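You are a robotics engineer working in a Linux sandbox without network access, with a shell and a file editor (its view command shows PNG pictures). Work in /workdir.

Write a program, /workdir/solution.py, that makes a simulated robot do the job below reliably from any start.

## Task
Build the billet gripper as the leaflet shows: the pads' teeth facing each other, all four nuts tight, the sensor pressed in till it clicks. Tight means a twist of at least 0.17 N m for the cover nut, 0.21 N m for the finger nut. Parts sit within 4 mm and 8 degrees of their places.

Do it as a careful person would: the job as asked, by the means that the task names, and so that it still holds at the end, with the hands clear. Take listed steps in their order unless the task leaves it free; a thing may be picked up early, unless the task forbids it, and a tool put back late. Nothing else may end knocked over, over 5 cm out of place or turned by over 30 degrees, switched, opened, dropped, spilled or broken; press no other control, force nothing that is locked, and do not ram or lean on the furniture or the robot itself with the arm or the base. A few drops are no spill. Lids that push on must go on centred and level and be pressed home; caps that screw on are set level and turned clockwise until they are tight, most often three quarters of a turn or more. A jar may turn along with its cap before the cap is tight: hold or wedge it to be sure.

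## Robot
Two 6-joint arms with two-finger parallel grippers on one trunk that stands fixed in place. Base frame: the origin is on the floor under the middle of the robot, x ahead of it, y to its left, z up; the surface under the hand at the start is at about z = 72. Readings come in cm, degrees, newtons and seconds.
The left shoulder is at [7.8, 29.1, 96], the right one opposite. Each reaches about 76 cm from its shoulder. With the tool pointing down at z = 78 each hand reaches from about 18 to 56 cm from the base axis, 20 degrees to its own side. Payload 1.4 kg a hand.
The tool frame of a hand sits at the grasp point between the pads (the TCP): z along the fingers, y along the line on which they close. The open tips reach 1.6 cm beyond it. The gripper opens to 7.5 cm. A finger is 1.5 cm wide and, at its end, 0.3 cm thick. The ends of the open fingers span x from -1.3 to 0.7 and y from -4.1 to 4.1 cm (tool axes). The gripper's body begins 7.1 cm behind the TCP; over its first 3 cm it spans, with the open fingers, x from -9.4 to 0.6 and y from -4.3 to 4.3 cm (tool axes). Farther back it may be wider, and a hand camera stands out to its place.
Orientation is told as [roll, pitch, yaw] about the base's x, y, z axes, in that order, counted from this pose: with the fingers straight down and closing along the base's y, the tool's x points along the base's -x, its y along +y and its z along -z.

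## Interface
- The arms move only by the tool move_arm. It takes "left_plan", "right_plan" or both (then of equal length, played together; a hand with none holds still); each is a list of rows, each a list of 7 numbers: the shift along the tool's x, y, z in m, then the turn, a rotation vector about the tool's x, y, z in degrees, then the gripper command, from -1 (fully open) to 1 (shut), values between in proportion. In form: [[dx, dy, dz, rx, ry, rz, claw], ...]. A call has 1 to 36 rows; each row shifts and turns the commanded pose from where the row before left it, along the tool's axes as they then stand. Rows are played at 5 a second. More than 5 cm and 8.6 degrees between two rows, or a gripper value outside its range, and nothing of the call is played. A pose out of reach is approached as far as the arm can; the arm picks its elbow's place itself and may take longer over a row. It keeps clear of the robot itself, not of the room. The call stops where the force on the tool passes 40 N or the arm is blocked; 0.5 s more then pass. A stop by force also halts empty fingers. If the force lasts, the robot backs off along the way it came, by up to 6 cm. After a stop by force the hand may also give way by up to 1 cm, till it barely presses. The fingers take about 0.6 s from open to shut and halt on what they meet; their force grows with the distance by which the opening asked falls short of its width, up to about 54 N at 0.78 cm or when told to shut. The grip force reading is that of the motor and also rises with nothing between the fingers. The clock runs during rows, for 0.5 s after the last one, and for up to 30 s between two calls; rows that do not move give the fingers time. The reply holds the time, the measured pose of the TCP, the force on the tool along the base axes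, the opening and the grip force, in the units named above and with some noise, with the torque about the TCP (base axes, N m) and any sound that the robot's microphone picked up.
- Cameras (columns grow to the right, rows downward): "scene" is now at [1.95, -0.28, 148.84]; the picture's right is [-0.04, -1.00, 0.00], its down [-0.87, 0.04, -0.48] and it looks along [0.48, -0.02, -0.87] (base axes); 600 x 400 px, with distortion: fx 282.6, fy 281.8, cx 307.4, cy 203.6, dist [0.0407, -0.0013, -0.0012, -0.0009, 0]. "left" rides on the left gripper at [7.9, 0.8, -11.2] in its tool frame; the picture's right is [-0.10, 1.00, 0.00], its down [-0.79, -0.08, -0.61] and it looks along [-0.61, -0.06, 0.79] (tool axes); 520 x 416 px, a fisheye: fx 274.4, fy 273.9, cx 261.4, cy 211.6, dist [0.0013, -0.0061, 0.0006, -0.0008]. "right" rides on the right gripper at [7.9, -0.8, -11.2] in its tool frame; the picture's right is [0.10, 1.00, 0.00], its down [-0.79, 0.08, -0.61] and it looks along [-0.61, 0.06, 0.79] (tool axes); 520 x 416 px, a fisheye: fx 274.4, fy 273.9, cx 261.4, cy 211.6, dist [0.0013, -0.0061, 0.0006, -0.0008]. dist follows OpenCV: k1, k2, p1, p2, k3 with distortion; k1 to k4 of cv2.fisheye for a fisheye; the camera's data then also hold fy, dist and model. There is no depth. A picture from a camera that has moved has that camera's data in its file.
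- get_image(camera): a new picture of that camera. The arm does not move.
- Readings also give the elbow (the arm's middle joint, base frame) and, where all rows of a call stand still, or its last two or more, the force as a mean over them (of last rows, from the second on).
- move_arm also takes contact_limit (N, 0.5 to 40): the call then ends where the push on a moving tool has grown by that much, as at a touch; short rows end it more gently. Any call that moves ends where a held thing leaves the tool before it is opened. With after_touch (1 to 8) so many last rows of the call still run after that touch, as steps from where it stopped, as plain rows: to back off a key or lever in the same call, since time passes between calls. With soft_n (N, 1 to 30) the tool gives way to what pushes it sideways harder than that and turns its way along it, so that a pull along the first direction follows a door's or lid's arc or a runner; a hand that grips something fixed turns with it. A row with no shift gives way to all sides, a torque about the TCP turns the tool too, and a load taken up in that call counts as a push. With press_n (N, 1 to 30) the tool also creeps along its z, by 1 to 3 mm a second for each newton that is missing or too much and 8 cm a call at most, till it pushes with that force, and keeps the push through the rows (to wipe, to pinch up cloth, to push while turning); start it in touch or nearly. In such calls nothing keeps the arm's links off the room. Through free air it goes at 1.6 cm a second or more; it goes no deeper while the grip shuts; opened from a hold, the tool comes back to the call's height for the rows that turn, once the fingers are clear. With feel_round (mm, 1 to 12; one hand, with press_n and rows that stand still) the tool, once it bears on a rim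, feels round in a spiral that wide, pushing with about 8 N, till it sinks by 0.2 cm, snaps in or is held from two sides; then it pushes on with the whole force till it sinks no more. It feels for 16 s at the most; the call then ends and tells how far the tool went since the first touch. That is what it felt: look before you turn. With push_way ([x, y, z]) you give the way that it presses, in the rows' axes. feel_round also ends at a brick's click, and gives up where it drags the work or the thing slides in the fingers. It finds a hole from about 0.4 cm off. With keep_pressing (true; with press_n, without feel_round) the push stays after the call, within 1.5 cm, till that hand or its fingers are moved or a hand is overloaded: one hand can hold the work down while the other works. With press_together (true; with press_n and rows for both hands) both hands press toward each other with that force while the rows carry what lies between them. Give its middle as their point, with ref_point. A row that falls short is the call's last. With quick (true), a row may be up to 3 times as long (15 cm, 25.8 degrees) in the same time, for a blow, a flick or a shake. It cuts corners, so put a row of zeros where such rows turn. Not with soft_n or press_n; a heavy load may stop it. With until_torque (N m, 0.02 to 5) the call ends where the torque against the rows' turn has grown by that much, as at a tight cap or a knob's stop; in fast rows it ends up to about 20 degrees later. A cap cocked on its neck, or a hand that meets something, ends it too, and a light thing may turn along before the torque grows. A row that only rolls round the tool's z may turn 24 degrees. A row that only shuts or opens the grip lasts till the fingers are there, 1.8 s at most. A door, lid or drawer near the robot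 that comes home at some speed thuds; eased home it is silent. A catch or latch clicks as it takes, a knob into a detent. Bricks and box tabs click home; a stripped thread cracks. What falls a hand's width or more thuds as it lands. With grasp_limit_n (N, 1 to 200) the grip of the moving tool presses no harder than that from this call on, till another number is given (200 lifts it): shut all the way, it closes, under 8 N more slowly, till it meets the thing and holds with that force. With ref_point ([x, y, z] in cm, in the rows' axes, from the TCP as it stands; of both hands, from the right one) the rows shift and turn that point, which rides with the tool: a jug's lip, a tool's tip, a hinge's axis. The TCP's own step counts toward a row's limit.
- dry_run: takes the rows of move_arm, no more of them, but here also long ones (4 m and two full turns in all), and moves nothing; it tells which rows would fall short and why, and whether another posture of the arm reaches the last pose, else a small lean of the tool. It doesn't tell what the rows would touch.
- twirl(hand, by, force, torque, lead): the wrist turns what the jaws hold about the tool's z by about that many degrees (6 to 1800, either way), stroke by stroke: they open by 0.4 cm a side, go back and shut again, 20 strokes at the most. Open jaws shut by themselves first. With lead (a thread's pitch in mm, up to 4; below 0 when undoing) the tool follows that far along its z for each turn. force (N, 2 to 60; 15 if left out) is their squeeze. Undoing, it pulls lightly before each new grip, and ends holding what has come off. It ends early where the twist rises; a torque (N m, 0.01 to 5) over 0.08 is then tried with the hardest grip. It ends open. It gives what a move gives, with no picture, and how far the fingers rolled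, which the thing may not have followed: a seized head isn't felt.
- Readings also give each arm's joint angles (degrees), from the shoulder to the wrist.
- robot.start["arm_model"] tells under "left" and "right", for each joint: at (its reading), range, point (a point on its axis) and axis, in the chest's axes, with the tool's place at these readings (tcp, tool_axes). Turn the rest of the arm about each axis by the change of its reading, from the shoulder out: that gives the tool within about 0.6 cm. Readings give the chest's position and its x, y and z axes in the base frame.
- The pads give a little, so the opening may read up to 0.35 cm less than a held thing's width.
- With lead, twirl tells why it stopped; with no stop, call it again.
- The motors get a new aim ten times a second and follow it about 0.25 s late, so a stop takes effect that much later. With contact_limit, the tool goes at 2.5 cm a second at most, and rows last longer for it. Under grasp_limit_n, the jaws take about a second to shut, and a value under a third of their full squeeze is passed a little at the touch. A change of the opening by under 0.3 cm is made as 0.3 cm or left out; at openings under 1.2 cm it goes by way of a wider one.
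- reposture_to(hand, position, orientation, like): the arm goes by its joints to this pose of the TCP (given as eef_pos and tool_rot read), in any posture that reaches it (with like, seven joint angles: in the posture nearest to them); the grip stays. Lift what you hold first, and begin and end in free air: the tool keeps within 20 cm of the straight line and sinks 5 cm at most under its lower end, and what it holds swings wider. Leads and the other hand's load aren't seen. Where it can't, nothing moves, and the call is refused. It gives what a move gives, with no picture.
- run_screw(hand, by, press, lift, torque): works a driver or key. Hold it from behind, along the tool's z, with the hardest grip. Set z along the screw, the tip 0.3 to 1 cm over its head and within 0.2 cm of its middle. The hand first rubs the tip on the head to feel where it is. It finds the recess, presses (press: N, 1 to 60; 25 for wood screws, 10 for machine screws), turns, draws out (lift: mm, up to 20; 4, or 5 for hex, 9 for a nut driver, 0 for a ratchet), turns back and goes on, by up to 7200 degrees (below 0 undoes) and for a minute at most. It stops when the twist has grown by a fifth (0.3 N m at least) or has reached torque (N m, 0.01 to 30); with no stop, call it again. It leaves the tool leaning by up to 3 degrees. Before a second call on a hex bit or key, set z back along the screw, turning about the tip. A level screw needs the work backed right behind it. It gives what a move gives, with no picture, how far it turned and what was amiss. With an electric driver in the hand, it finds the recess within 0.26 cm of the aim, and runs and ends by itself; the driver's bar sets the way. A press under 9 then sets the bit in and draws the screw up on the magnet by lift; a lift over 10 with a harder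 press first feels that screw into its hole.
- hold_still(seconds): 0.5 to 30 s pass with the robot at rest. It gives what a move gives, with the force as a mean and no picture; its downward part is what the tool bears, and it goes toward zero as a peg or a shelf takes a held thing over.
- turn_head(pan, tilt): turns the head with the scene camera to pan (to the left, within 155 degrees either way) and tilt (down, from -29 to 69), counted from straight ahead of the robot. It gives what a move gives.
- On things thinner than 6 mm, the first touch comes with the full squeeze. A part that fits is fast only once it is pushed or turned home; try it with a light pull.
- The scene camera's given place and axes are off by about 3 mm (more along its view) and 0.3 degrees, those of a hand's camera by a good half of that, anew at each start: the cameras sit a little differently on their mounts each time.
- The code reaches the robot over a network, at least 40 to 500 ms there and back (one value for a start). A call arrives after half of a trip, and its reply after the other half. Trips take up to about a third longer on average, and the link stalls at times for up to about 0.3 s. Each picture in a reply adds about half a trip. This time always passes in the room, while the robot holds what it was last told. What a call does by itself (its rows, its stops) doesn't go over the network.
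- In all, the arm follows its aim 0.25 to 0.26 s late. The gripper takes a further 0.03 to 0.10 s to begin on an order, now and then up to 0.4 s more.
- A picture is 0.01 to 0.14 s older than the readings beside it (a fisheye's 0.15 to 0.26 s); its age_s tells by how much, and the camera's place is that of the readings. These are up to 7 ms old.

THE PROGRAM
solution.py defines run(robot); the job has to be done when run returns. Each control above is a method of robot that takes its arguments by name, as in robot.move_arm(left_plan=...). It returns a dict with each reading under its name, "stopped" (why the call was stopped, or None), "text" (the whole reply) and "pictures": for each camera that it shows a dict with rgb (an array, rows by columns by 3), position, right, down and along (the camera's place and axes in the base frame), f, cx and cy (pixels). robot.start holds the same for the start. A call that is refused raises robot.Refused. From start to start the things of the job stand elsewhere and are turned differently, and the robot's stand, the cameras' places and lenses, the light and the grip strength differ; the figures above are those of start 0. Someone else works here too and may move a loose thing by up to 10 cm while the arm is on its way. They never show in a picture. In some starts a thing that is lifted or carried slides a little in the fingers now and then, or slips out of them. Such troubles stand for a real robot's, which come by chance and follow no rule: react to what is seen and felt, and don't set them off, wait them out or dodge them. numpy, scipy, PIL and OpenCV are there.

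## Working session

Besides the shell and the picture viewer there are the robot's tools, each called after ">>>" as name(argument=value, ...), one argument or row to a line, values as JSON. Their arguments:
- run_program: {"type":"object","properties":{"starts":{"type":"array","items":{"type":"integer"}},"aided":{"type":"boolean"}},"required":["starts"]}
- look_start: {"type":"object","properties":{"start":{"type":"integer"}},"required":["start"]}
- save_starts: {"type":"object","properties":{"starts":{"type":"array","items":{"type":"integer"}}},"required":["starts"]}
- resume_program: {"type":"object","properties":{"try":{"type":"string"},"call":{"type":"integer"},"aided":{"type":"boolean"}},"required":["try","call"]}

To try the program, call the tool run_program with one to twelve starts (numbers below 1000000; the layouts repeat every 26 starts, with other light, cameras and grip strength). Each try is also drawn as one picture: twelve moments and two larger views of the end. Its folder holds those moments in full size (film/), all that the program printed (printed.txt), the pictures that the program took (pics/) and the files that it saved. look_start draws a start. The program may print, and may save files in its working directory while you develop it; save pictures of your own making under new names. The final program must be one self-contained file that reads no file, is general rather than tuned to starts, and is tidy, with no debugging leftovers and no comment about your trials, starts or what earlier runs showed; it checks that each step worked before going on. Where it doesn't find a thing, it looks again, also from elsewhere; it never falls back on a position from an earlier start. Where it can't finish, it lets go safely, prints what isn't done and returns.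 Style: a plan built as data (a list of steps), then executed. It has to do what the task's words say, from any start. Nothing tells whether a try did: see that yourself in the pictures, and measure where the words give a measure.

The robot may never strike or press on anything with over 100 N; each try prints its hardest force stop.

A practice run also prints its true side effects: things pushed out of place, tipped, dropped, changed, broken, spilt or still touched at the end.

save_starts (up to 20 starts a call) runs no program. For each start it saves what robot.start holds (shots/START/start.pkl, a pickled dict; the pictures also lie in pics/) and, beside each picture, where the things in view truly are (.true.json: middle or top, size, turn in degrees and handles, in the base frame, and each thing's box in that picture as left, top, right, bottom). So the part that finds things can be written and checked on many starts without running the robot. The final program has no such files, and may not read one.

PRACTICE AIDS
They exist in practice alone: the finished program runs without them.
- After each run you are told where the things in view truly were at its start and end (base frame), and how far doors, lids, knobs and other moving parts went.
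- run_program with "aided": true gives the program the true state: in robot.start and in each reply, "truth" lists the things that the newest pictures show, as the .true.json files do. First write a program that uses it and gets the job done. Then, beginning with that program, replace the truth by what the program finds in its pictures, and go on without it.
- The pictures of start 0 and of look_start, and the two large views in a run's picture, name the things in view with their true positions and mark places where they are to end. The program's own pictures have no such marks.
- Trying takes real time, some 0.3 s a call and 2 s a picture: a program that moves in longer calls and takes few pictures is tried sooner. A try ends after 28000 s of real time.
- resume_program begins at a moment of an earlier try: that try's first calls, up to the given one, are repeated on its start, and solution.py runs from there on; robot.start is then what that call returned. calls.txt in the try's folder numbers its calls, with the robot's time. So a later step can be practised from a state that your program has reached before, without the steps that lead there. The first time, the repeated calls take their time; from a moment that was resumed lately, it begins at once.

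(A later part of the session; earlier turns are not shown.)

```bash
cd /workdir; cat src/6_look.py
```

```text
# ---------------------------------------------------------------- looking and getting about

APART = 2.5


class Bench:
    """The work place: what stands where, how to look at it, and how to get a hand there."""

    def __init__(self, robot):
        self.robot, self.knowledge = robot, Knowledge()
        self.arms = [Arm(robot, name, self.knowledge) for name in SIDES]
        self.housing, self.top, self.paper, self.allowed, self.wall, self.last_seen = None, None, None, None, [], {}
        for arm in self.arms:
            picture = self.picture(arm)
            arm.mount = inverse(arm.told) @ picture.told
            self.measure_mount(picture)
            arm.resync()

    def other(self, arm):
        return self.arms[arm is self.arms[0]]

    def loose(self, kind=None):
        return [thing for thing in self.knowledge.things
                if not thing.fitted and thing.holder is None and kind in (None, thing.kind)]

    def obstacles(self, *without):
        things = [thing for thing in self.knowledge.things if thing.holder is None and thing not in without]
        return Obstacles(things, self.wall, TABLE if self.housing is None else self.housing.pose[2, 3])

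    # -------- pictures

    def picture(self, arm):
        """A new picture from a hand's camera, or from the head's for None."""
        camera = arm.name if arm else 'scene'
        picture = Picture(self.robot.get_image(camera=camera)['pictures'][camera])
        picture.arm = arm
        return picture

    def camera(self, picture):
        return self.knowledge.camera(picture.arm, picture)[0]

    def screen(self, picture, loose=True):
        """Notes what may block the picture's view: the arms and the things known so far."""
        back = inverse(self.camera(picture))
        picture.screens = [(thing, thing.kind.shape, back @ thing.world(), 0.08) for thing in self.knowledge.things
                           if loose or thing.fitted or thing.holder]
        for arm in self.arms:
            picture.screens.append((None, gripper_shape(arm.opening), back @ arm.tool(), 0.15 if picture.arm else 2))
            if arm is not picture.arm:
                picture.screens.append((None, arm.shape(), back, 0.5))
        picture.screens.append((None, SHELF, back, 0.5))

    def measure(self, picture, thing, least=0.45, trust=True):
        """Fits a thing's edges near where it is expected and learns from that; tells whether it was there."""
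        self.screen(picture)
        shape = thing.kind.shape
        expected, H, doubt = self.knowledge.expect(picture.arm, picture, thing)
        points, pixels, _, weights = picture.outline(shape, expected, thing)
        if weights.sum() < (50 if thing is self.housing else 10):
            return None
        motion = picture.motion(expected, points, pixels)
        blur = np.sqrt(np.einsum('nij,jk,nik->n', motion, doubt, motion).mean())
        fits = [picture.fit(shape, expected, doubt, None, thing, (2.5, 1.5, 1, 0.7, 0.7)[2 if blur < 1.2 else 0:])]
        if blur > 2 or fits[0].quality < 0.55:
            start = picture.slide(shape, expected, int(np.clip(3 * blur, 6, 45)), thing)
            fits.append(picture.fit(shape, expected, doubt, start, thing, (4, 2.5, 1.5, 1, 0.7, 0.7)[1 if blur < 6 else 0:]))
        fit = max(fits, key=lambda fit: fit.quality)
        away = untwist(inverse(expected) @ fit.pose)
        surprise = np.sqrt(away @ np.linalg.solve(doubt, away))
        trace('measure', picture, thing, fit, blur, surprise)
        if trust and picture.arm and fit.quality > 0.55 and surprise > 4.5 and thing in [self.housing] + self.loose():
            self.knowledge.distrust(picture.arm, surprise / 2)
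            if thing is not self.housing:
                self.knowledge.loosen(thing, spread(0.1, 0.1, 0.1, 1, 1, 1))
            return self.measure(picture, thing, least, False)
        if fit.quality < least or surprise > 6:
            return False
        self.knowledge.learn(expected, H, doubt, fit)
        return True

    def measure_mount(self, picture):
        """Learns from the open fingertips how the camera sits on its hand."""
        picture.screens = []
        expected, H, doubt = self.knowledge.expect_fingertips(picture.arm)
        fit = max((picture.fit(FINGERTIPS, expected, doubt, start, None, (4, 2.5, 1.5, 1, 0.7, 0.7))
                   for start in (None, picture.slide(FINGERTIPS, expected, 10))), key=lambda fit: fit.quality)
        if fit.quality > 0.55:
            self.knowledge.learn(expected, H, doubt, fit)

    def look(self, arm, *things):
        """Takes a picture and measures the housing, where it is near, and these things in it."""
        picture = self.picture(arm)
        if np.linalg.norm(self.camera(picture)[:3, 3] - self.housing.centre()) < 38:
            self.measure(picture, self.housing)
        return picture, [self.measure(picture, thing) for thing in things]

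    def take_stock(self, picture, centre=None, radius=None):
        """Replaces what is known of the loose things in view by what the picture shows."""
        self.screen(picture, loose=False)
        camera = self.camera(picture)
        view = TopView(picture, camera, self.top, centre, radius)
        inside = np.ones(EXTENT, bool) if centre is None else np.linalg.norm((places() - centre)[..., :2], axis=2) < radius - 3
        known = self.loose()
        fitted = [thing.kind for thing in self.knowledge.things if thing.fitted]
        kinds = [kind for kind in PARTS + (BLOCK,) if fitted.count(kind) < kind.count]
        for find in view.find(kinds, self.allowed & inside, self.last_seen):
            where = apply(find.pose, find.kind.middle)
            if self.paper[tuple(np.clip(cells(where).astype(int), 0, EXTENT - 1))]:
                continue
            clear = picture.shows(apply(inverse(camera) @ find.pose, find.kind.shape.points)).mean()
            twins = [thing for thing in known if thing.kind is find.kind
                     and np.linalg.norm(thing.centre() - where) < 2 + find.kind.size.max() / 4]
            if twins:
                known.remove(twins[0])
                if clear < 0.6 or (twins[0].verified and not picture.arm and np.linalg.norm(twins[0].centre() - where) < 1):
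                    continue
            elif find.score < 0.45 or len(self.knowledge.things) >= 24:
                continue
            thing = twins[0] if twins else self.knowledge.add(find.kind, find.pose)
            self.put(thing, find.pose)
            thing.score = find.score
            thing.verified = bool(picture.arm) and np.linalg.norm(camera[:3, 3] - where) < 30 and clear > 0.6
        for thing in known:
            where, points = thing.centre(), apply(inverse(camera) @ thing.pose, thing.kind.shape.points)
            near = centre is None or np.linalg.norm((where - centre)[:2]) < radius - 3 - thing.kind.size.max() / 2
            if near and picture.shows(points).mean() > 0.8 and (picture.arm or thing.kind is not BLOCK):
                self.knowledge.things.remove(thing)
        return view

    def put(self, thing, T, slack=0.6):
        """Notes that a thing rests on the table in the way that is nearest to this pose."""
        rest = thing.kind.rests[thing.kind.attitude(T)]
        axis = 0 if abs(rest[2, 2]) > 0.9 else 2
        heading = (np.arctan2(T[1, axis], T[0, axis]) - np.arctan2(rest[1, axis], rest[0, axis])) / RAD
        laid = shift(z=self.housing.pose[2, 3]) @ turn('z', heading if thing.kind.period(rest) else 0) @ rest
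        laid = shift(*(apply(T, thing.kind.middle) - apply(laid, thing.kind.middle))[:2]) @ laid
        self.knowledge.lay(thing, laid, spread(slack, slack, 0.03, 0.1, 0.1, 8 * slack), self.housing)

    # -------- the head's view

    def face(self, point):
        self.robot.turn_head(pan=float(np.arctan2(point[1], point[0]) / RAD),
                             tilt=float(min(np.arctan2(149 - TABLE, np.hypot(*point[:2])) / RAD, 68)))
        self.knowledge.head_moved()

    def find_housing(self):
        for target in (None, (52, 0), (40, -35), (40, 35), (15, -50), (15, 50)):
            if target:
                self.face(target)
            picture = self.picture(None)
            self.screen(picture)
            finds = TopView(picture, picture.told).find([HOUSING])
            if finds and finds[0].score > 0.5:
                self.housing = self.knowledge.add(HOUSING, finds[0].pose)
                self.housing.fitted = True
                self.knowledge.lay(self.housing, finds[0].pose, spread(1, 1, 0.2, 0.02, 0.02, 2))
                return
        raise Trouble('the housing is nowhere to be seen')

    def map_table(self, picture):
        """Finds the extent of the table top and the leaflet that stands on it."""
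        self.screen(picture, loose=False)
        view = TopView(picture, self.camera(picture))
        back, left, _ = np.moveaxis(apply(inverse(self.housing.pose), places()), -1, 0)
        paper = ((view.colours['white'] > 0.5) & (back > 7) & (back < 60) & (np.abs(left) < 38)).astype(np.uint8)
        outlines, _ = cv2.findContours(cv2.morphologyEx(paper, cv2.MORPH_CLOSE, disc(3)), cv2.RETR_EXTERNAL, cv2.CHAIN_APPROX_SIMPLE)
        cv2.drawContours(paper, outlines, -1, 1, -1)
        paper &= cv2.dilate(cv2.morphologyEx(paper, cv2.MORPH_OPEN, disc(15)), disc(8))
        if paper.any():
            spots = cv2.convexHull(np.argwhere(paper))[:, 0]
            fill(paper, spots, 1)
            foot = np.c_[CORNER + spots * CELL, np.full(len(spots), TABLE + 2)]
            self.wall = [foot + k * (0.8 * self.housing.pose[:3, 0] + 2 * UP) for k in range(14)]
        near = (np.abs(back) < 36) & (np.abs(left) < 56)
        bare = cv2.morphologyEx((view.colours['table'] > 0.5).astype(np.uint8), cv2.MORPH_OPEN, disc(6))
        top = np.zeros_like(bare)
        fill(top, np.argwhere((bare > 0) & near & (paper == 0)), 1)
        self.paper = paper > 0
        self.top = (top > 0) & (paper == 0) & (view.seen > 0)
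        self.allowed = near & (cv2.erode(paper, disc(10)) == 0) & ((cv2.dilate(top, disc(10)) > 0) | (view.seen == 0))

    def survey(self):
        """With the arms out of the way, sees from the head where everything is; gives the places in plain view."""
        for arm in self.arms:
            self.park(arm)
        if self.housing is None:
            self.find_housing()
            self.face(apply(self.housing.pose, (-5, 0, 0)))
        picture = self.picture(None)
        self.measure(picture, self.housing, 0.3)
        if self.top is None:
            self.map_table(picture)
        return self.take_stock(picture).seen > 0

    # -------- moving

    def raised(self, arm, T, height, nearer=0.0):
        """The pose lifted to a height, and moved towards or from the shoulder as far as the reach demands."""
        inward = shoulder(arm.side)[:2] - T[:2, 3]
        options = np.array([shift(*((nearer + back) * inward / np.linalg.norm(inward)), max(height - T[2, 3], 0)) @ T
                            for back in sorted(np.arange(-12, 20, 0.5), key=abs)])
        return next(iter(options[arm.room_at(options) > 1.5]), T)

    def apart(self, arm, q):
        """The least room between the two arms, with this one at q."""
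        a, b = arm.balls(q), self.other(arm).balls()
        return (np.linalg.norm(a[:, None, :3] - b[:, :3], axis=2) - a[:, None, 3] - b[:, 3]).min()

    def route(self, arm, goal):
        """The corners of a free way in joint angles, over the obstacles but no higher than they demand."""
        obstacles, start = self.obstacles(), arm.tool()
        carried = np.zeros((0, 3)) if arm.load is None else apply(arm.load.pose, arm.load.kind.shape.points[::3])
        top, home = max(start[2, 3], goal[2, 3]), aim(shoulder(arm.side) + (28, 0, 4), 0, 10)
        ways = [(top + rise, nearer, []) for rise in (0, 2, 4, 7, 10, 14, 18, 23) for nearer in (0, 4)[:1 + (rise > 3)]]
        routes = ([self.raised(arm, start, height, nearer), *via, self.raised(arm, goal, height, nearer)]
                  for height, nearer, via in ways + [(92, 0, [home]), (100, 0, [home]), (96, 6, [home])])
        distance, angle = gap(start, goal)
        margin, height = (0.4, 0.3) if distance < 2.5 and angle < 12 else (1.2, 1.0)
        best = None
        for route in routes:
            corners = [arm.true_joints()] + [joints(arm.side, T) for T in route + [goal]]
            if not np.isfinite(corners).all():
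                continue
            legs = [np.linspace(a, b, 2 + int(np.abs(b - a).max() / 1.5)) for a, b in zip(corners, corners[1:])]
            tools = [forward(arm.side, leg) for leg in legs]
            middle, free = np.vstack(tools[1:-1]), arm.room_at(np.vstack(tools))
            lowest = (middle[:, 2] @ np.c_[np.vstack([HULL, carried]), np.ones(len(HULL) + len(carried))].T).min()
            ends = [obstacles.clearance(leg, arm.opening, 0.2, carried) for leg in (tools[0], tools[-1][::-1])]
            faults = [height - obstacles.clearance(middle, arm.opening, margin, carried).min(),
                      (TABLE + 7.5 - lowest) / 12 * (distance > 10),
                      (min(free[0], free[-1], 1.5) - free.min() - 0.5) / 2,
                      *(min(heights[0], 0.3) - heights.min() - 0.2 for heights in ends),
                      0.2 - obstacles.clearance(middle, arm.opening, 0.2, carried).min()]
            fault = max(0.7 * np.tanh(faults[0] / 2), *faults[1:])
            trace('route', faults)
            if best is None or fault < best[0]:
                best = fault, corners, np.vstack(legs)
            if fault <= 0:
                break
        if best is None or best[0] > 0.8:
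            raise Trouble('no free way for the %s hand' % arm.name)
        return best[1], min(self.apart(arm, q) for q in best[2][::3]) > APART

    def travel(self, arm, goal, wait=2, alone=False):
        """Takes the tool to a pose in free air; the other arm makes way if it has to."""
        corners, clear = self.route(arm, goal)
        if not clear and not alone:
            self.park(self.other(arm))
        readings = [q - arm.error(q) for before, q in zip(corners, corners[1:]) if np.abs(q - before).max() > 0.05]
        why = arm.follow(*readings, pace=1.0 if arm.load is None else 0.6, wait=wait)
        if why:
            raise Trouble('the %s hand was stopped on its way: %s' % (arm.name, why))
        if np.abs(arm.command - arm.q - arm.trail(arm.q, 0)).max() > 4:
            arm.resync()
            if gap(arm.tool(), goal)[0] > 3:
                arm.bar(goal)
                raise Trouble('the %s hand falls short of its goal' % arm.name)

    def park(self, arm):
        rest = aim((22, 54 * arm.side, 99), 55 * arm.side, 0)
        if gap(arm.tool(), rest)[0] > 5:
            self.travel(arm, rest, wait=0, alone=True)
            arm.resync()

    def viewpoints(self, arm, point, distance, margin=3.0):
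        """Tool poses from which the hand's camera sees a point from this far, with the cost of each."""
        ahead = (7.9 - 0.37 * distance, 0, 0.93 * distance - 11.2)
        tools = np.array([aim(point, heading, tilt) @ shift(*ahead @ -np.eye(3))
                          for heading in range(-180, 180, 10) for tilt in range(-30, 51, 10)])
        costs = posture_cost(arm, tools, 0)
        costs[self.obstacles().clearance(tools, WIDEST, margin) < margin] = np.inf
        return tools[np.isfinite(costs)], costs[np.isfinite(costs)]

    def calibrate(self, arm):
        """Looks at the housing from several sides, which teaches the filter the arm's errors."""
        point = apply(self.housing.pose, (0, 0, 4))
        tools, costs = (np.concatenate(parts) for parts in zip(*(self.viewpoints(arm, point, d, 4.0) for d in (22, 28, 34))))
        angles, chosen = joints(arm.side, tools), []
        for _ in range(min(7, len(tools))):
            novelty = np.min([np.linalg.norm((angles - angles[k]) * [1, 1, 1, 1, 1, 0.6], axis=1) for k in chosen] or [0 * costs], 0)
            distance = np.linalg.norm(tools[:, :3, 3] - point, axis=1)
            chosen.append(int(np.argmax(novelty - 6 * costs - 1.5 * distance)))
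        seen = 0
        while chosen:
            k = chosen.pop(int(np.argmin([np.abs(angles[k] - arm.q).max() for k in chosen])) if seen else 0)
            self.travel(arm, tools[k])
            picture = self.picture(arm)
            if seen < 3:
                self.measure_mount(picture)
            seen += bool(self.measure(picture, self.housing))
        if len(tools) and seen < 3:
            raise Trouble('the %s hand\'s camera does not find the housing' % arm.name)
```

```bash
cd /workdir; sed -n 1,215p src/7_fit.py
```

```text
# ---------------------------------------------------------------- handling the parts

def place_in_housing(step):
    """Where the leaflet shows a step's part."""
    supports = [other for other in STEPS if other.name == step.support]
    return place_in_housing(supports[0]) @ step.seat if supports else step.seat


class Aim:
    """A held part and the seat that it is meant for."""

    def __init__(self, arm, support, seat, planned):
        self.arm, self.thing, self.support = arm, arm.load, support
        self.relative = min((seat @ turn('z', spin) for spin in self.thing.kind.spins),
                            key=lambda relative: gap(support.pose @ relative, planned)[1])

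    def seat(self):
        return self.support.pose @ self.relative

    def tool(self, height, x=0.0, y=0.0):
        """The tool pose that holds the part so far over and beside its seat."""
        return shift(x, y, height) @ self.seat() @ inverse(self.thing.pose)

    def nose(self):
        return apply(self.thing.pose, self.thing.kind.nose)

    def off(self):
        """How far the part's nose is from its seat, and the part's turn from there in degrees."""
        return -self.arm.miss(self.tool(0), self.nose()) / [1, 1, 1, RAD, RAD, RAD]

    def arc(self, level):
        """If the shoulder alone lowers the part to a level: its turn, the part's x, y and heading there,
        and how these follow the wrist's three joints."""
        J = jacobian(self.arm.side, self.arm.true_joints(), apply(self.arm.tool(), self.nose()))
        J[3:] /= RAD
        off, slope = self.off(), J[:, 1] / J[2, 1]
        return ((level - off[2]) / J[2, 1], (off + slope * (level - off[2]))[[0, 1, 5]],
                (J - np.outer(slope, J[2]))[[0, 1, 5], 3:])

    def steer(self, level, spot):
        """Turns the wrist until the shoulder's arc would take the part to this spot of the level."""
        arm = self.arm
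        within = np.array([0.05, 0.05, 99 if self.thing.kind.spins == ROUND else 5 / self.thing.kind.size.max()])
        for k in range(5):
            _, landing, J = self.arc(level)
            miss, J = (np.r_[spot, 0] - landing) / within, J / within[:, None]
            if np.linalg.norm(miss) < 1 + 0.2 * k:
                return
            used = [0, 1, 2] if abs(miss[2]) > 0.7 else [0, 1]
            change = np.zeros(6)
            change[3:][used] = np.linalg.lstsq(J[:, used], miss, rcond=None)[0]
            change[3:] *= np.linalg.norm(J * change[3:], axis=0) > 0.6
            arm.nudge(change)

    def swing(self, level, pace=0.4):
        """Takes the part to a level with the shoulder, the wrist resting in the middle of its friction."""
        arm, change = self.arm, np.zeros(6)
        change[1] = self.arc(level)[0]
        taut = np.where([0, 1, 0, 1, 1, 1], arm.q + arm.trail(arm.q, np.sign(change)), arm.command)
        rows = 1 + int(abs(change[1]) / pace)
        arm.play(*(taut + change * k / rows for k in range(rows + 1)))


class Fitter(Bench):
    """Fetches the parts and fits them."""

    def __init__(self, robot):
        super().__init__(robot)
        self.built = {}

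    def seat(self, step):
        return self.built[step.support].pose @ step.seat

    # -------- choosing

    def free_spots(self, thing, rests, berth=0.0, count=10):
        """For each rest: poses on the bare table, clear of everything else, in which a thing could be set down."""
        kind = thing.kind
        taken = np.zeros(EXTENT, np.uint8)
        for other in self.knowledge.things:
            if other is not thing and other.holder is None:
                fill(taken, cells(apply(other.pose, other.kind.shape.corners())), 1)
        fill(taken, cells(apply(self.housing.pose, square(-9.5 - berth, 5.5 + berth, -12 - berth, 12 + berth, 0))), 1)
        width = cv2.distanceTransform((self.top & (taken == 0)).astype(np.uint8), cv2.DIST_L2, 5) * CELL
        points = places()[::4, ::4].reshape(-1, 3)
        spare = width[::4, ::4].ravel() - np.linalg.norm(np.ptp(apply(rests[-1], kind.shape.corners()), axis=0)[:2]) / 2
        reach = np.array([np.linalg.norm((points - shoulder(arm.side))[:, :2], axis=1) for arm in self.arms])
        merit = np.minimum(spare, 4) - 0.15 * np.abs(reach.min(0) - 38) - 0.3 * np.maximum(reach.max(0) - 54, 0) * (reach.max(0) < 66)
        merit[(spare < 1.5) | (points[:, 0] < 22)] = -np.inf
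        spots = []
        while len(spots) < count / len(rests) ** 0.5 and np.isfinite(merit.max()):
            spots.append(points[merit.argmax()])
            merit[np.linalg.norm(points - spots[-1], axis=1) < 8] = -np.inf
        return [[shift(*spot[:2], self.housing.pose[2, 3]) @ turn('z', heading) @ rest
                 for spot in spots for heading in range(0, kind.period(rest), 20) or [0]] for rest in rests if spots]

    def plan(self, thing, step, favourite=None):
        obstacles = self.obstacles(thing)
        carry = plan_carry(thing.kind, thing.pose, self.seat(step), step.rise, [], self.arms, obstacles, favourite)
        if carry is None or carry.cost > 7:
            carry = plan_carry(thing.kind, thing.pose, self.seat(step), step.rise,
                               self.free_spots(thing, thing.kind.way_up(thing.pose)), self.arms, obstacles, favourite)
        return carry

    def spares(self, kind):
        """The likeliest loose things of a kind, no more of them than are still needed."""
        needed = kind.count - sum(thing.kind is kind for thing in self.built.values())
        return sorted(self.loose(kind), key=lambda thing: -thing.score)[:needed]

    def choose(self, step):
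        if not self.spares(step.kind):
            self.search(step.kind)
        carries = [(thing, self.plan(thing, step)) for thing in self.spares(step.kind)]
        carries = [(thing, carry) for thing, carry in carries if carry]
        if not carries:
            self.inspect_any(self.spares(step.kind)[0].centre())
            raise Trouble('no %s is within reach' % step.kind.name)
        return min(carries, key=lambda pair: pair[1].cost)

    def search(self, kind):
        """Looks for a missing thing with the head, then with the hands: first where the head's view is blocked."""
        hidden = self.allowed & ~self.survey()
        points = places()[::32, ::32][self.allowed[::32, ::32]]
        dark = cv2.GaussianBlur(hidden.astype(np.float32), (0, 0), 20)[::32, ::32][self.allowed[::32, ::32]]
        merit = np.minimum(dark, 0.15) - np.linalg.norm(points - self.housing.centre(), axis=1) / 200
        if kind in self.last_seen:
            merit += 0.5 * ramp(np.linalg.norm((points - self.last_seen[kind])[:, :2], axis=1), 25, 0)
        while not self.spares(kind):
            if not np.isfinite(merit.max()):
                raise Trouble('no %s is to be seen' % kind.name)
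            point = points[merit.argmax()]
            merit[np.linalg.norm(points - point, axis=1) < (13 if self.inspect_any(point) else 1)] = -np.inf

    def inspect_any(self, point):
        """Looks at a place with the nearer hand that can; tells whether one could."""
        for arm in sorted(self.arms, key=lambda arm: np.linalg.norm(shoulder(arm.side) - point)):
            try:
                return self.inspect(arm, point, arm.tool())
            except Trouble:
                continue
        return None

    # -------- picking up and setting down

    def inspect(self, arm, point, then):
        """Looks closely, and from well above, at what lies round a point."""
        tools, costs = (np.concatenate(parts) for parts in zip(*(self.viewpoints(arm, point, d) for d in (21, 26, 32, 39))))
        if not len(tools):
            raise Trouble('the %s hand cannot get a view' % arm.name)
        rays = (tools @ arm.mount)[:, :3, 3] - point
        distance = np.linalg.norm(rays, axis=1)
        detour = np.abs(joints(arm.side, tools) - joints(arm.side, then)).max(1)
        arm.claw = -1.0
        self.travel(arm, tools[np.argmin(0.5 * costs + detour / 30 + distance / 8 + 8 * ramp(rays[:, 2] / distance, 0.8, 0.2))])
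        picture, _ = self.look(arm)
        self.take_stock(picture, point, 17)
        return picture

    def pick(self, thing, carry):
        """Takes hold of a thing and lifts it; tells whether it was still where it had been seen."""
        arm, grasp = carry.arm, carry.grasp
        relative = inverse(thing.pose) @ carry.source.tool
        arm.open_to(max(carry.source.opening, 4.5) if self.obstacles().clearance(
            (shift(z=2.5) @ carry.source.tool)[None], 4.5) > 0.5 else carry.source.opening)
        self.travel(arm, shift(z=2.5) @ carry.source.tool)
        if not self.look(arm, thing)[1][0]:
            return False
        if gap(thing.pose @ relative, carry.source.tool)[0] > 1:
            return False
        arm.open_to(carry.source.opening)
        arm.settle(shift(z=2.2) @ thing.pose @ relative, within=(0.12, 0.4, 2.0))
        if not self.look(arm, thing)[1][0]:
            return False
        arm.glide(shift(z=0.1) @ thing.pose @ relative)
        meant = thing.pose @ relative
        if np.linalg.norm(arm.miss(meant, (0, 0, TIP))[:3]) > 1:
            arm.resync()
            arm.bar(meant)
            raise Trouble('the %s hand does not get down to the %s' % (arm.name, thing.kind.name))
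        arm.settle(meant, within=(0.08, 0.1, 1.5), tries=3)
        trace('pick miss', arm.miss(meant, (0, 0, TIP)) * [1, 1, 1, 57, 57, 57])
        arm.set_jaws(0)
        trace('closed', arm.opening, grasp.grip.width)
        if not -0.45 < arm.opening - grasp.grip.width < 0.25:
            arm.set_jaws(carry.source.opening)
            self.withdraw(arm)
            return False
        swung = 1 + abs(grasp.grip.skew) / 4
        self.knowledge.hold(thing, arm, meant, grasp.held, spread(0.03 * swung, 0.02, 0.03 * swung, 0.5, 0.7 * swung, 0.5))
        arm.load, arm.width = thing, arm.opening
        self.withdraw(arm, 2.5)
        self.check_load(arm)
        return True

    def withdraw(self, arm, height=3.0):
        tool = arm.tool()
        why = arm.glide(self.raised(arm, tool, tool[2, 3] + height), wait=2)
        if why:
            raise Trouble('the %s hand was stopped: %s' % (arm.name, why))

    def check_load(self, arm, *others):
        """Measures the held thing, allowing for more slip if it is not where it was."""
        thing = arm.load
        if arm.opening < arm.width - 0.3:
            raise Trouble('the %s has slipped out of the hand' % thing.kind.name)
        picture, _ = self.look(arm, *others)
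        for slip in (0, 0.1, 0.4):
            self.knowledge.loosen(thing, spread(slip, 0, slip, 0, 25 * slip, 0))
            if self.measure(picture, thing) is not False:
                return
        raise Trouble('the %s is not seen in the hand' % thing.kind.name)

    def let_go(self, arm, opening):
        arm.load = None
```

```bash
cd /workdir; sed -n 216,419p src/7_fit.py
```

```text
        arm.resync()
        arm.set_jaws(opening)

    def set_down(self, arm, target):
        thing = arm.load
        self.travel(arm, shift(z=3) @ target.thing @ inverse(thing.pose))
        self.check_load(arm)
        goal = target.thing @ inverse(thing.pose)
        arm.glide(shift(z=0.5) @ goal)
        arm.glide(shift(z=-0.15) @ goal, pace=0.1)
        where = thing.world()
        self.let_go(arm, target.opening)
        self.put(thing, where, 0.2)
        self.withdraw(arm)

    def take(self, thing, carry, plan):
        """Looks closely at a thing, plans again with what that shows, and picks it up; gives the carry if it worked."""
        self.last_seen[thing.kind] = thing.centre()
        picture = self.inspect(carry.arm, thing.centre(), carry.source.tool)
        carry = thing in self.loose() and self.measure(picture, thing) and plan(carry.arm)
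        trace('carry', thing.kind.name, *((carry.arm.name, carry.cost, 'final' if carry.final else 'relay', carry.grasp.grip, tilt_of(carry.source.tool), tilt_of(carry.target.tool)) if carry else ['none']))
        return carry if carry and self.pick(thing, carry) else None

    def fetch(self, step):
        """Gets a part into a hand that can take it to its seat."""
        for _ in range(12):
            thing, carry = self.choose(step)
            carry = self.take(thing, carry, lambda arm: self.plan(thing, step, arm))
            if carry and carry.final:
                return carry
            if carry:
                self.set_down(carry.arm, carry.target)
        raise Trouble('the %s could not be picked up' % step.kind.name)

    def clear_for(self, steps):
        """Moves aside the parts that the growing assembly would put out of reach."""
        for k, step in enumerate(steps):
            coming = [Thing(early.kind, self.housing.pose @ place_in_housing(early), None) for early in steps[:k]]
            for thing in self.spares(step.kind):
                if np.linalg.norm(thing.centre() - self.housing.centre()) > 22 + thing.kind.size.max() / 2:
                    continue
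                later = Obstacles([self.housing] + coming, self.wall, TABLE)
                if min(site_costs(thing.kind, [thing.pose], arm, grasps(thing.kind), later, 2.5)[0].min() for arm in self.arms) < 3:
                    continue

                def plan(favourite=None):
                    return plan_carry(thing.kind, thing.pose, self.housing.pose @ place_in_housing(step), step.rise,
                                      self.free_spots(thing, thing.kind.rests[:1], 4), self.arms, self.obstacles(thing), favourite, aside=True)

                carry = k and plan()
                carry = carry and self.take(thing, carry, plan)
                if carry:
                    self.set_down(carry.arm, carry.target)

    def put_back(self, arm):
        """Sets whatever a hand holds down on a free spot."""
        thing, held, options = arm.load, inverse(arm.load.pose), []
        grasp = Grasp(held, held, arm.width, Grip(None, 0, arm.width))
        for spots in self.free_spots(thing, thing.kind.rests, count=25):
            raised = [shift(z=0.4) @ spot for spot in spots]
            costs, spins, openings = site_costs(thing.kind, raised, arm, [grasp], self.obstacles(), 3.0)
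            options += [(cost + 2 * thing.kind.attitude(spot) + np.linalg.norm(spot[:3, 3] - thing.centre()) / 30,
                         Stop(spot @ spin, None, opening))
                        for cost, spot, spin, opening in zip(costs[:, 0], spots, spins[:, 0], openings[:, 0]) if np.isfinite(cost)]
        if not options:
            raise Trouble('there is no place for the %s' % thing.kind.name)
        self.set_down(arm, min(options, key=lambda option: option[0])[1])

    def recover(self):
        """After a mishap: takes the hands clear, empties them and looks at everything anew."""
        for arm in self.arms:
            arm.resync()
            if arm.load and arm.opening < arm.width - 0.3:
                self.last_seen[arm.load.kind] = arm.tool()[:3, 3]
                self.knowledge.things.remove(arm.load)
                arm.load = None
            if not arm.load and arm.claw > 0.9:
                arm.set_jaws(arm.opening + 1.0)
            if self.obstacles().clearance(arm.tool()[None], arm.opening, 1.2)[0] < 4:
                self.withdraw(arm, 4)
            if arm.load:
                self.put_back(arm)
        self.survey()

    # -------- fitting

    def call_witness(self, arm, point):
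        """Brings the other hand's camera to see the held part from another side; gives that arm if it can."""
        other, thing = self.other(arm), arm.load
        tools, costs = (np.concatenate(parts) for parts in zip(*(self.viewpoints(other, point, d) for d in (20, 24, 29))))
        tools, costs = np.concatenate([tools, other.tool()[None]]), np.r_[costs, -1.0]
        rays = point - (tools @ other.mount)[:, :3, 3]
        distance = np.linalg.norm(rays, axis=1)
        own = (point - (arm.tool() @ arm.mount)[:3, 3])[:2]
        across = np.abs(rays[:, 0] * own[1] - rays[:, 1] * own[0]) / np.linalg.norm(own) / distance
        merit = 6 * np.minimum(across, 0.75) - distance / 6 - 0.4 * costs
        merit[-1] -= 9 * (rays[-1] @ (tools[-1] @ other.mount)[:3, 2] < 0.8 * distance[-1])
        hand, points = gripper_shape(arm.opening), apply(thing.pose, thing.kind.shape.points[::3])
        options = []
        for k in np.argsort(-merit)[:150]:
            if len(options) < 25 and self.apart(other, joints(other.side, tools[k])) > APART + 1:
                eye = apply(inverse(arm.tool()), (tools[k] @ other.mount)[:3, 3])
                options.append((merit[k] - 4 * hand.hides(points, eye, 0.1).mean(), k))
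        for _, k in sorted(options, reverse=True)[:6]:
            if k == len(tools) - 1:
                return other
            if self.route(other, tools[k])[1]:
                self.travel(other, tools[k])
                return other
        return None

    def line_up(self, step, arm, planned, helped=True):
        """Holds the part over its seat and measures both, from two sides where the other hand can help."""
        thing, support = arm.load, self.built[step.support]
        aim_at = Aim(arm, support, step.seat, planned)
        seen = [] if support is self.housing else [support]
        self.travel(arm, aim_at.tool(step.rise + 1.3))
        self.check_load(arm, *seen)
        trace('hover', aim_at.off())
        witness = helped and self.call_witness(arm, apply(thing.world(), thing.kind.nose))
        if witness:
            self.look(witness, *seen, thing)
            trace('witness', aim_at.off())
        arm.glide(aim_at.tool(step.rise + 0.6), wait=2)
        trace('lower', aim_at.off())
        self.check_load(arm, *seen)
        trace('own', aim_at.off())
        if witness:
            self.look(witness, *seen, thing)
            trace('witness', aim_at.off())
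        return aim_at

    def tap_in(self, aim_at, level, depth=0.3, taps=24):
        """Taps the part on the rim in a widening pattern until it sinks past this level."""
        arm = aim_at.arm
        arm.settle(aim_at.tool(level + 0.6), aim_at.nose(), (0.25, 0.3, 0.8), tries=2)
        arm.play(arm.q + arm.trail(arm.q, 0))
        for k in range(taps):
            spot = 0.06 * np.sqrt(k) * np.array([np.cos(2.4 * k), np.sin(2.4 * k)])
            for _ in range(3):
                if aim_at.off()[2] < level + 0.25:
                    aim_at.swing(level + 0.6, 1)
            aim_at.steer(level, spot)
            before = aim_at.arc(level)[1]
            aim_at.swing(level - 0.8)
            trace('tap', spot, before, aim_at.arc(level)[1], aim_at.off())
            if aim_at.off()[2] < level - depth:
                return True
        return False

    def insert(self, step, aim_at, short):
        """Works the part down to this height over its seat; tells whether it got there."""
        arm, level = aim_at.arm, step.rise
        for _ in range(4):
            if not self.tap_in(aim_at, level):
                break
            while aim_at.off()[2] > short + 0.15:
                before = aim_at.off()[2]
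                arm.glide(aim_at.tool(max(before - 1.5, short - 0.4)), pace=0.12)
                trace('down', aim_at.off())
                if aim_at.off()[2] > before - 1:
                    break
            for force in ((0, 0, -4), (-1.5, 0, -5), (1.5, 0, -5)):
                if aim_at.off()[2] > short + 0.25:
                    arm.push(self.housing.pose[:3, :3] @ force, aim_at.nose())
                    trace('pushed', aim_at.off())
            level = aim_at.off()[2]
            if level < short + 0.25:
                if np.linalg.norm(aim_at.off()[:2]) > 0.2:
                    arm.play(arm.q + arm.trail(arm.q, 0))
                    arm.settle(aim_at.tool(level), aim_at.nose(), (0.12, 0.3, 2), tries=3)
                    trace('centred', aim_at.off())
                return True
        return False

    def settle_in(self, thing, height=0.0, lean=0.2, play=1.0):
        """Notes that a fitted part is so far over its seat, and how far it may lean and have turned."""
        self.knowledge.lay(thing, shift(z=height) @ self.seat(thing.step),
                           spread(0.06, 0.06, 0.06 + lean / 30, lean, lean, play), self.built[thing.step.support])

    def leave(self, step, carry, height=0.0):
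        arm, thing = carry.arm, carry.arm.load
        self.let_go(arm, carry.target.opening)
        thing.fitted, thing.step, self.built[step.name] = True, step, thing
        self.settle_in(thing, height, thing.kind.lean)
        self.withdraw(arm, step.rise + 0.3)
        if not self.confirm(arm, thing):
            self.last_seen[thing.kind] = thing.centre()
            self.knowledge.things.remove(self.built.pop(step.name))
            raise Trouble('the %s is not in its place' % step.name)

    def confirm(self, arm, thing):
        """Whether a fitted part is seen where it should be, from here or from two other sides."""
        point, eyes = apply(thing.pose, thing.kind.nose), []
        while not self.look(arm, thing)[1][0]:
            if len(eyes) == 2:
                return False
            eyes.append((arm.tool() @ arm.mount)[:3, 3])
            tools, costs = (np.concatenate(parts) for parts in zip(*(self.viewpoints(arm, point, d) for d in (19, 23, 28))))
            places = (tools @ arm.mount)[:, :3, 3]
            novelty = np.minimum(np.linalg.norm(places[:, None] - eyes, axis=2).min(1), 12)
            arm.claw = -1.0
            self.travel(arm, tools[np.argmax(novelty - costs - np.linalg.norm(places - point, axis=1) / 2 + places[:, 2] / 4)])
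        return True
```

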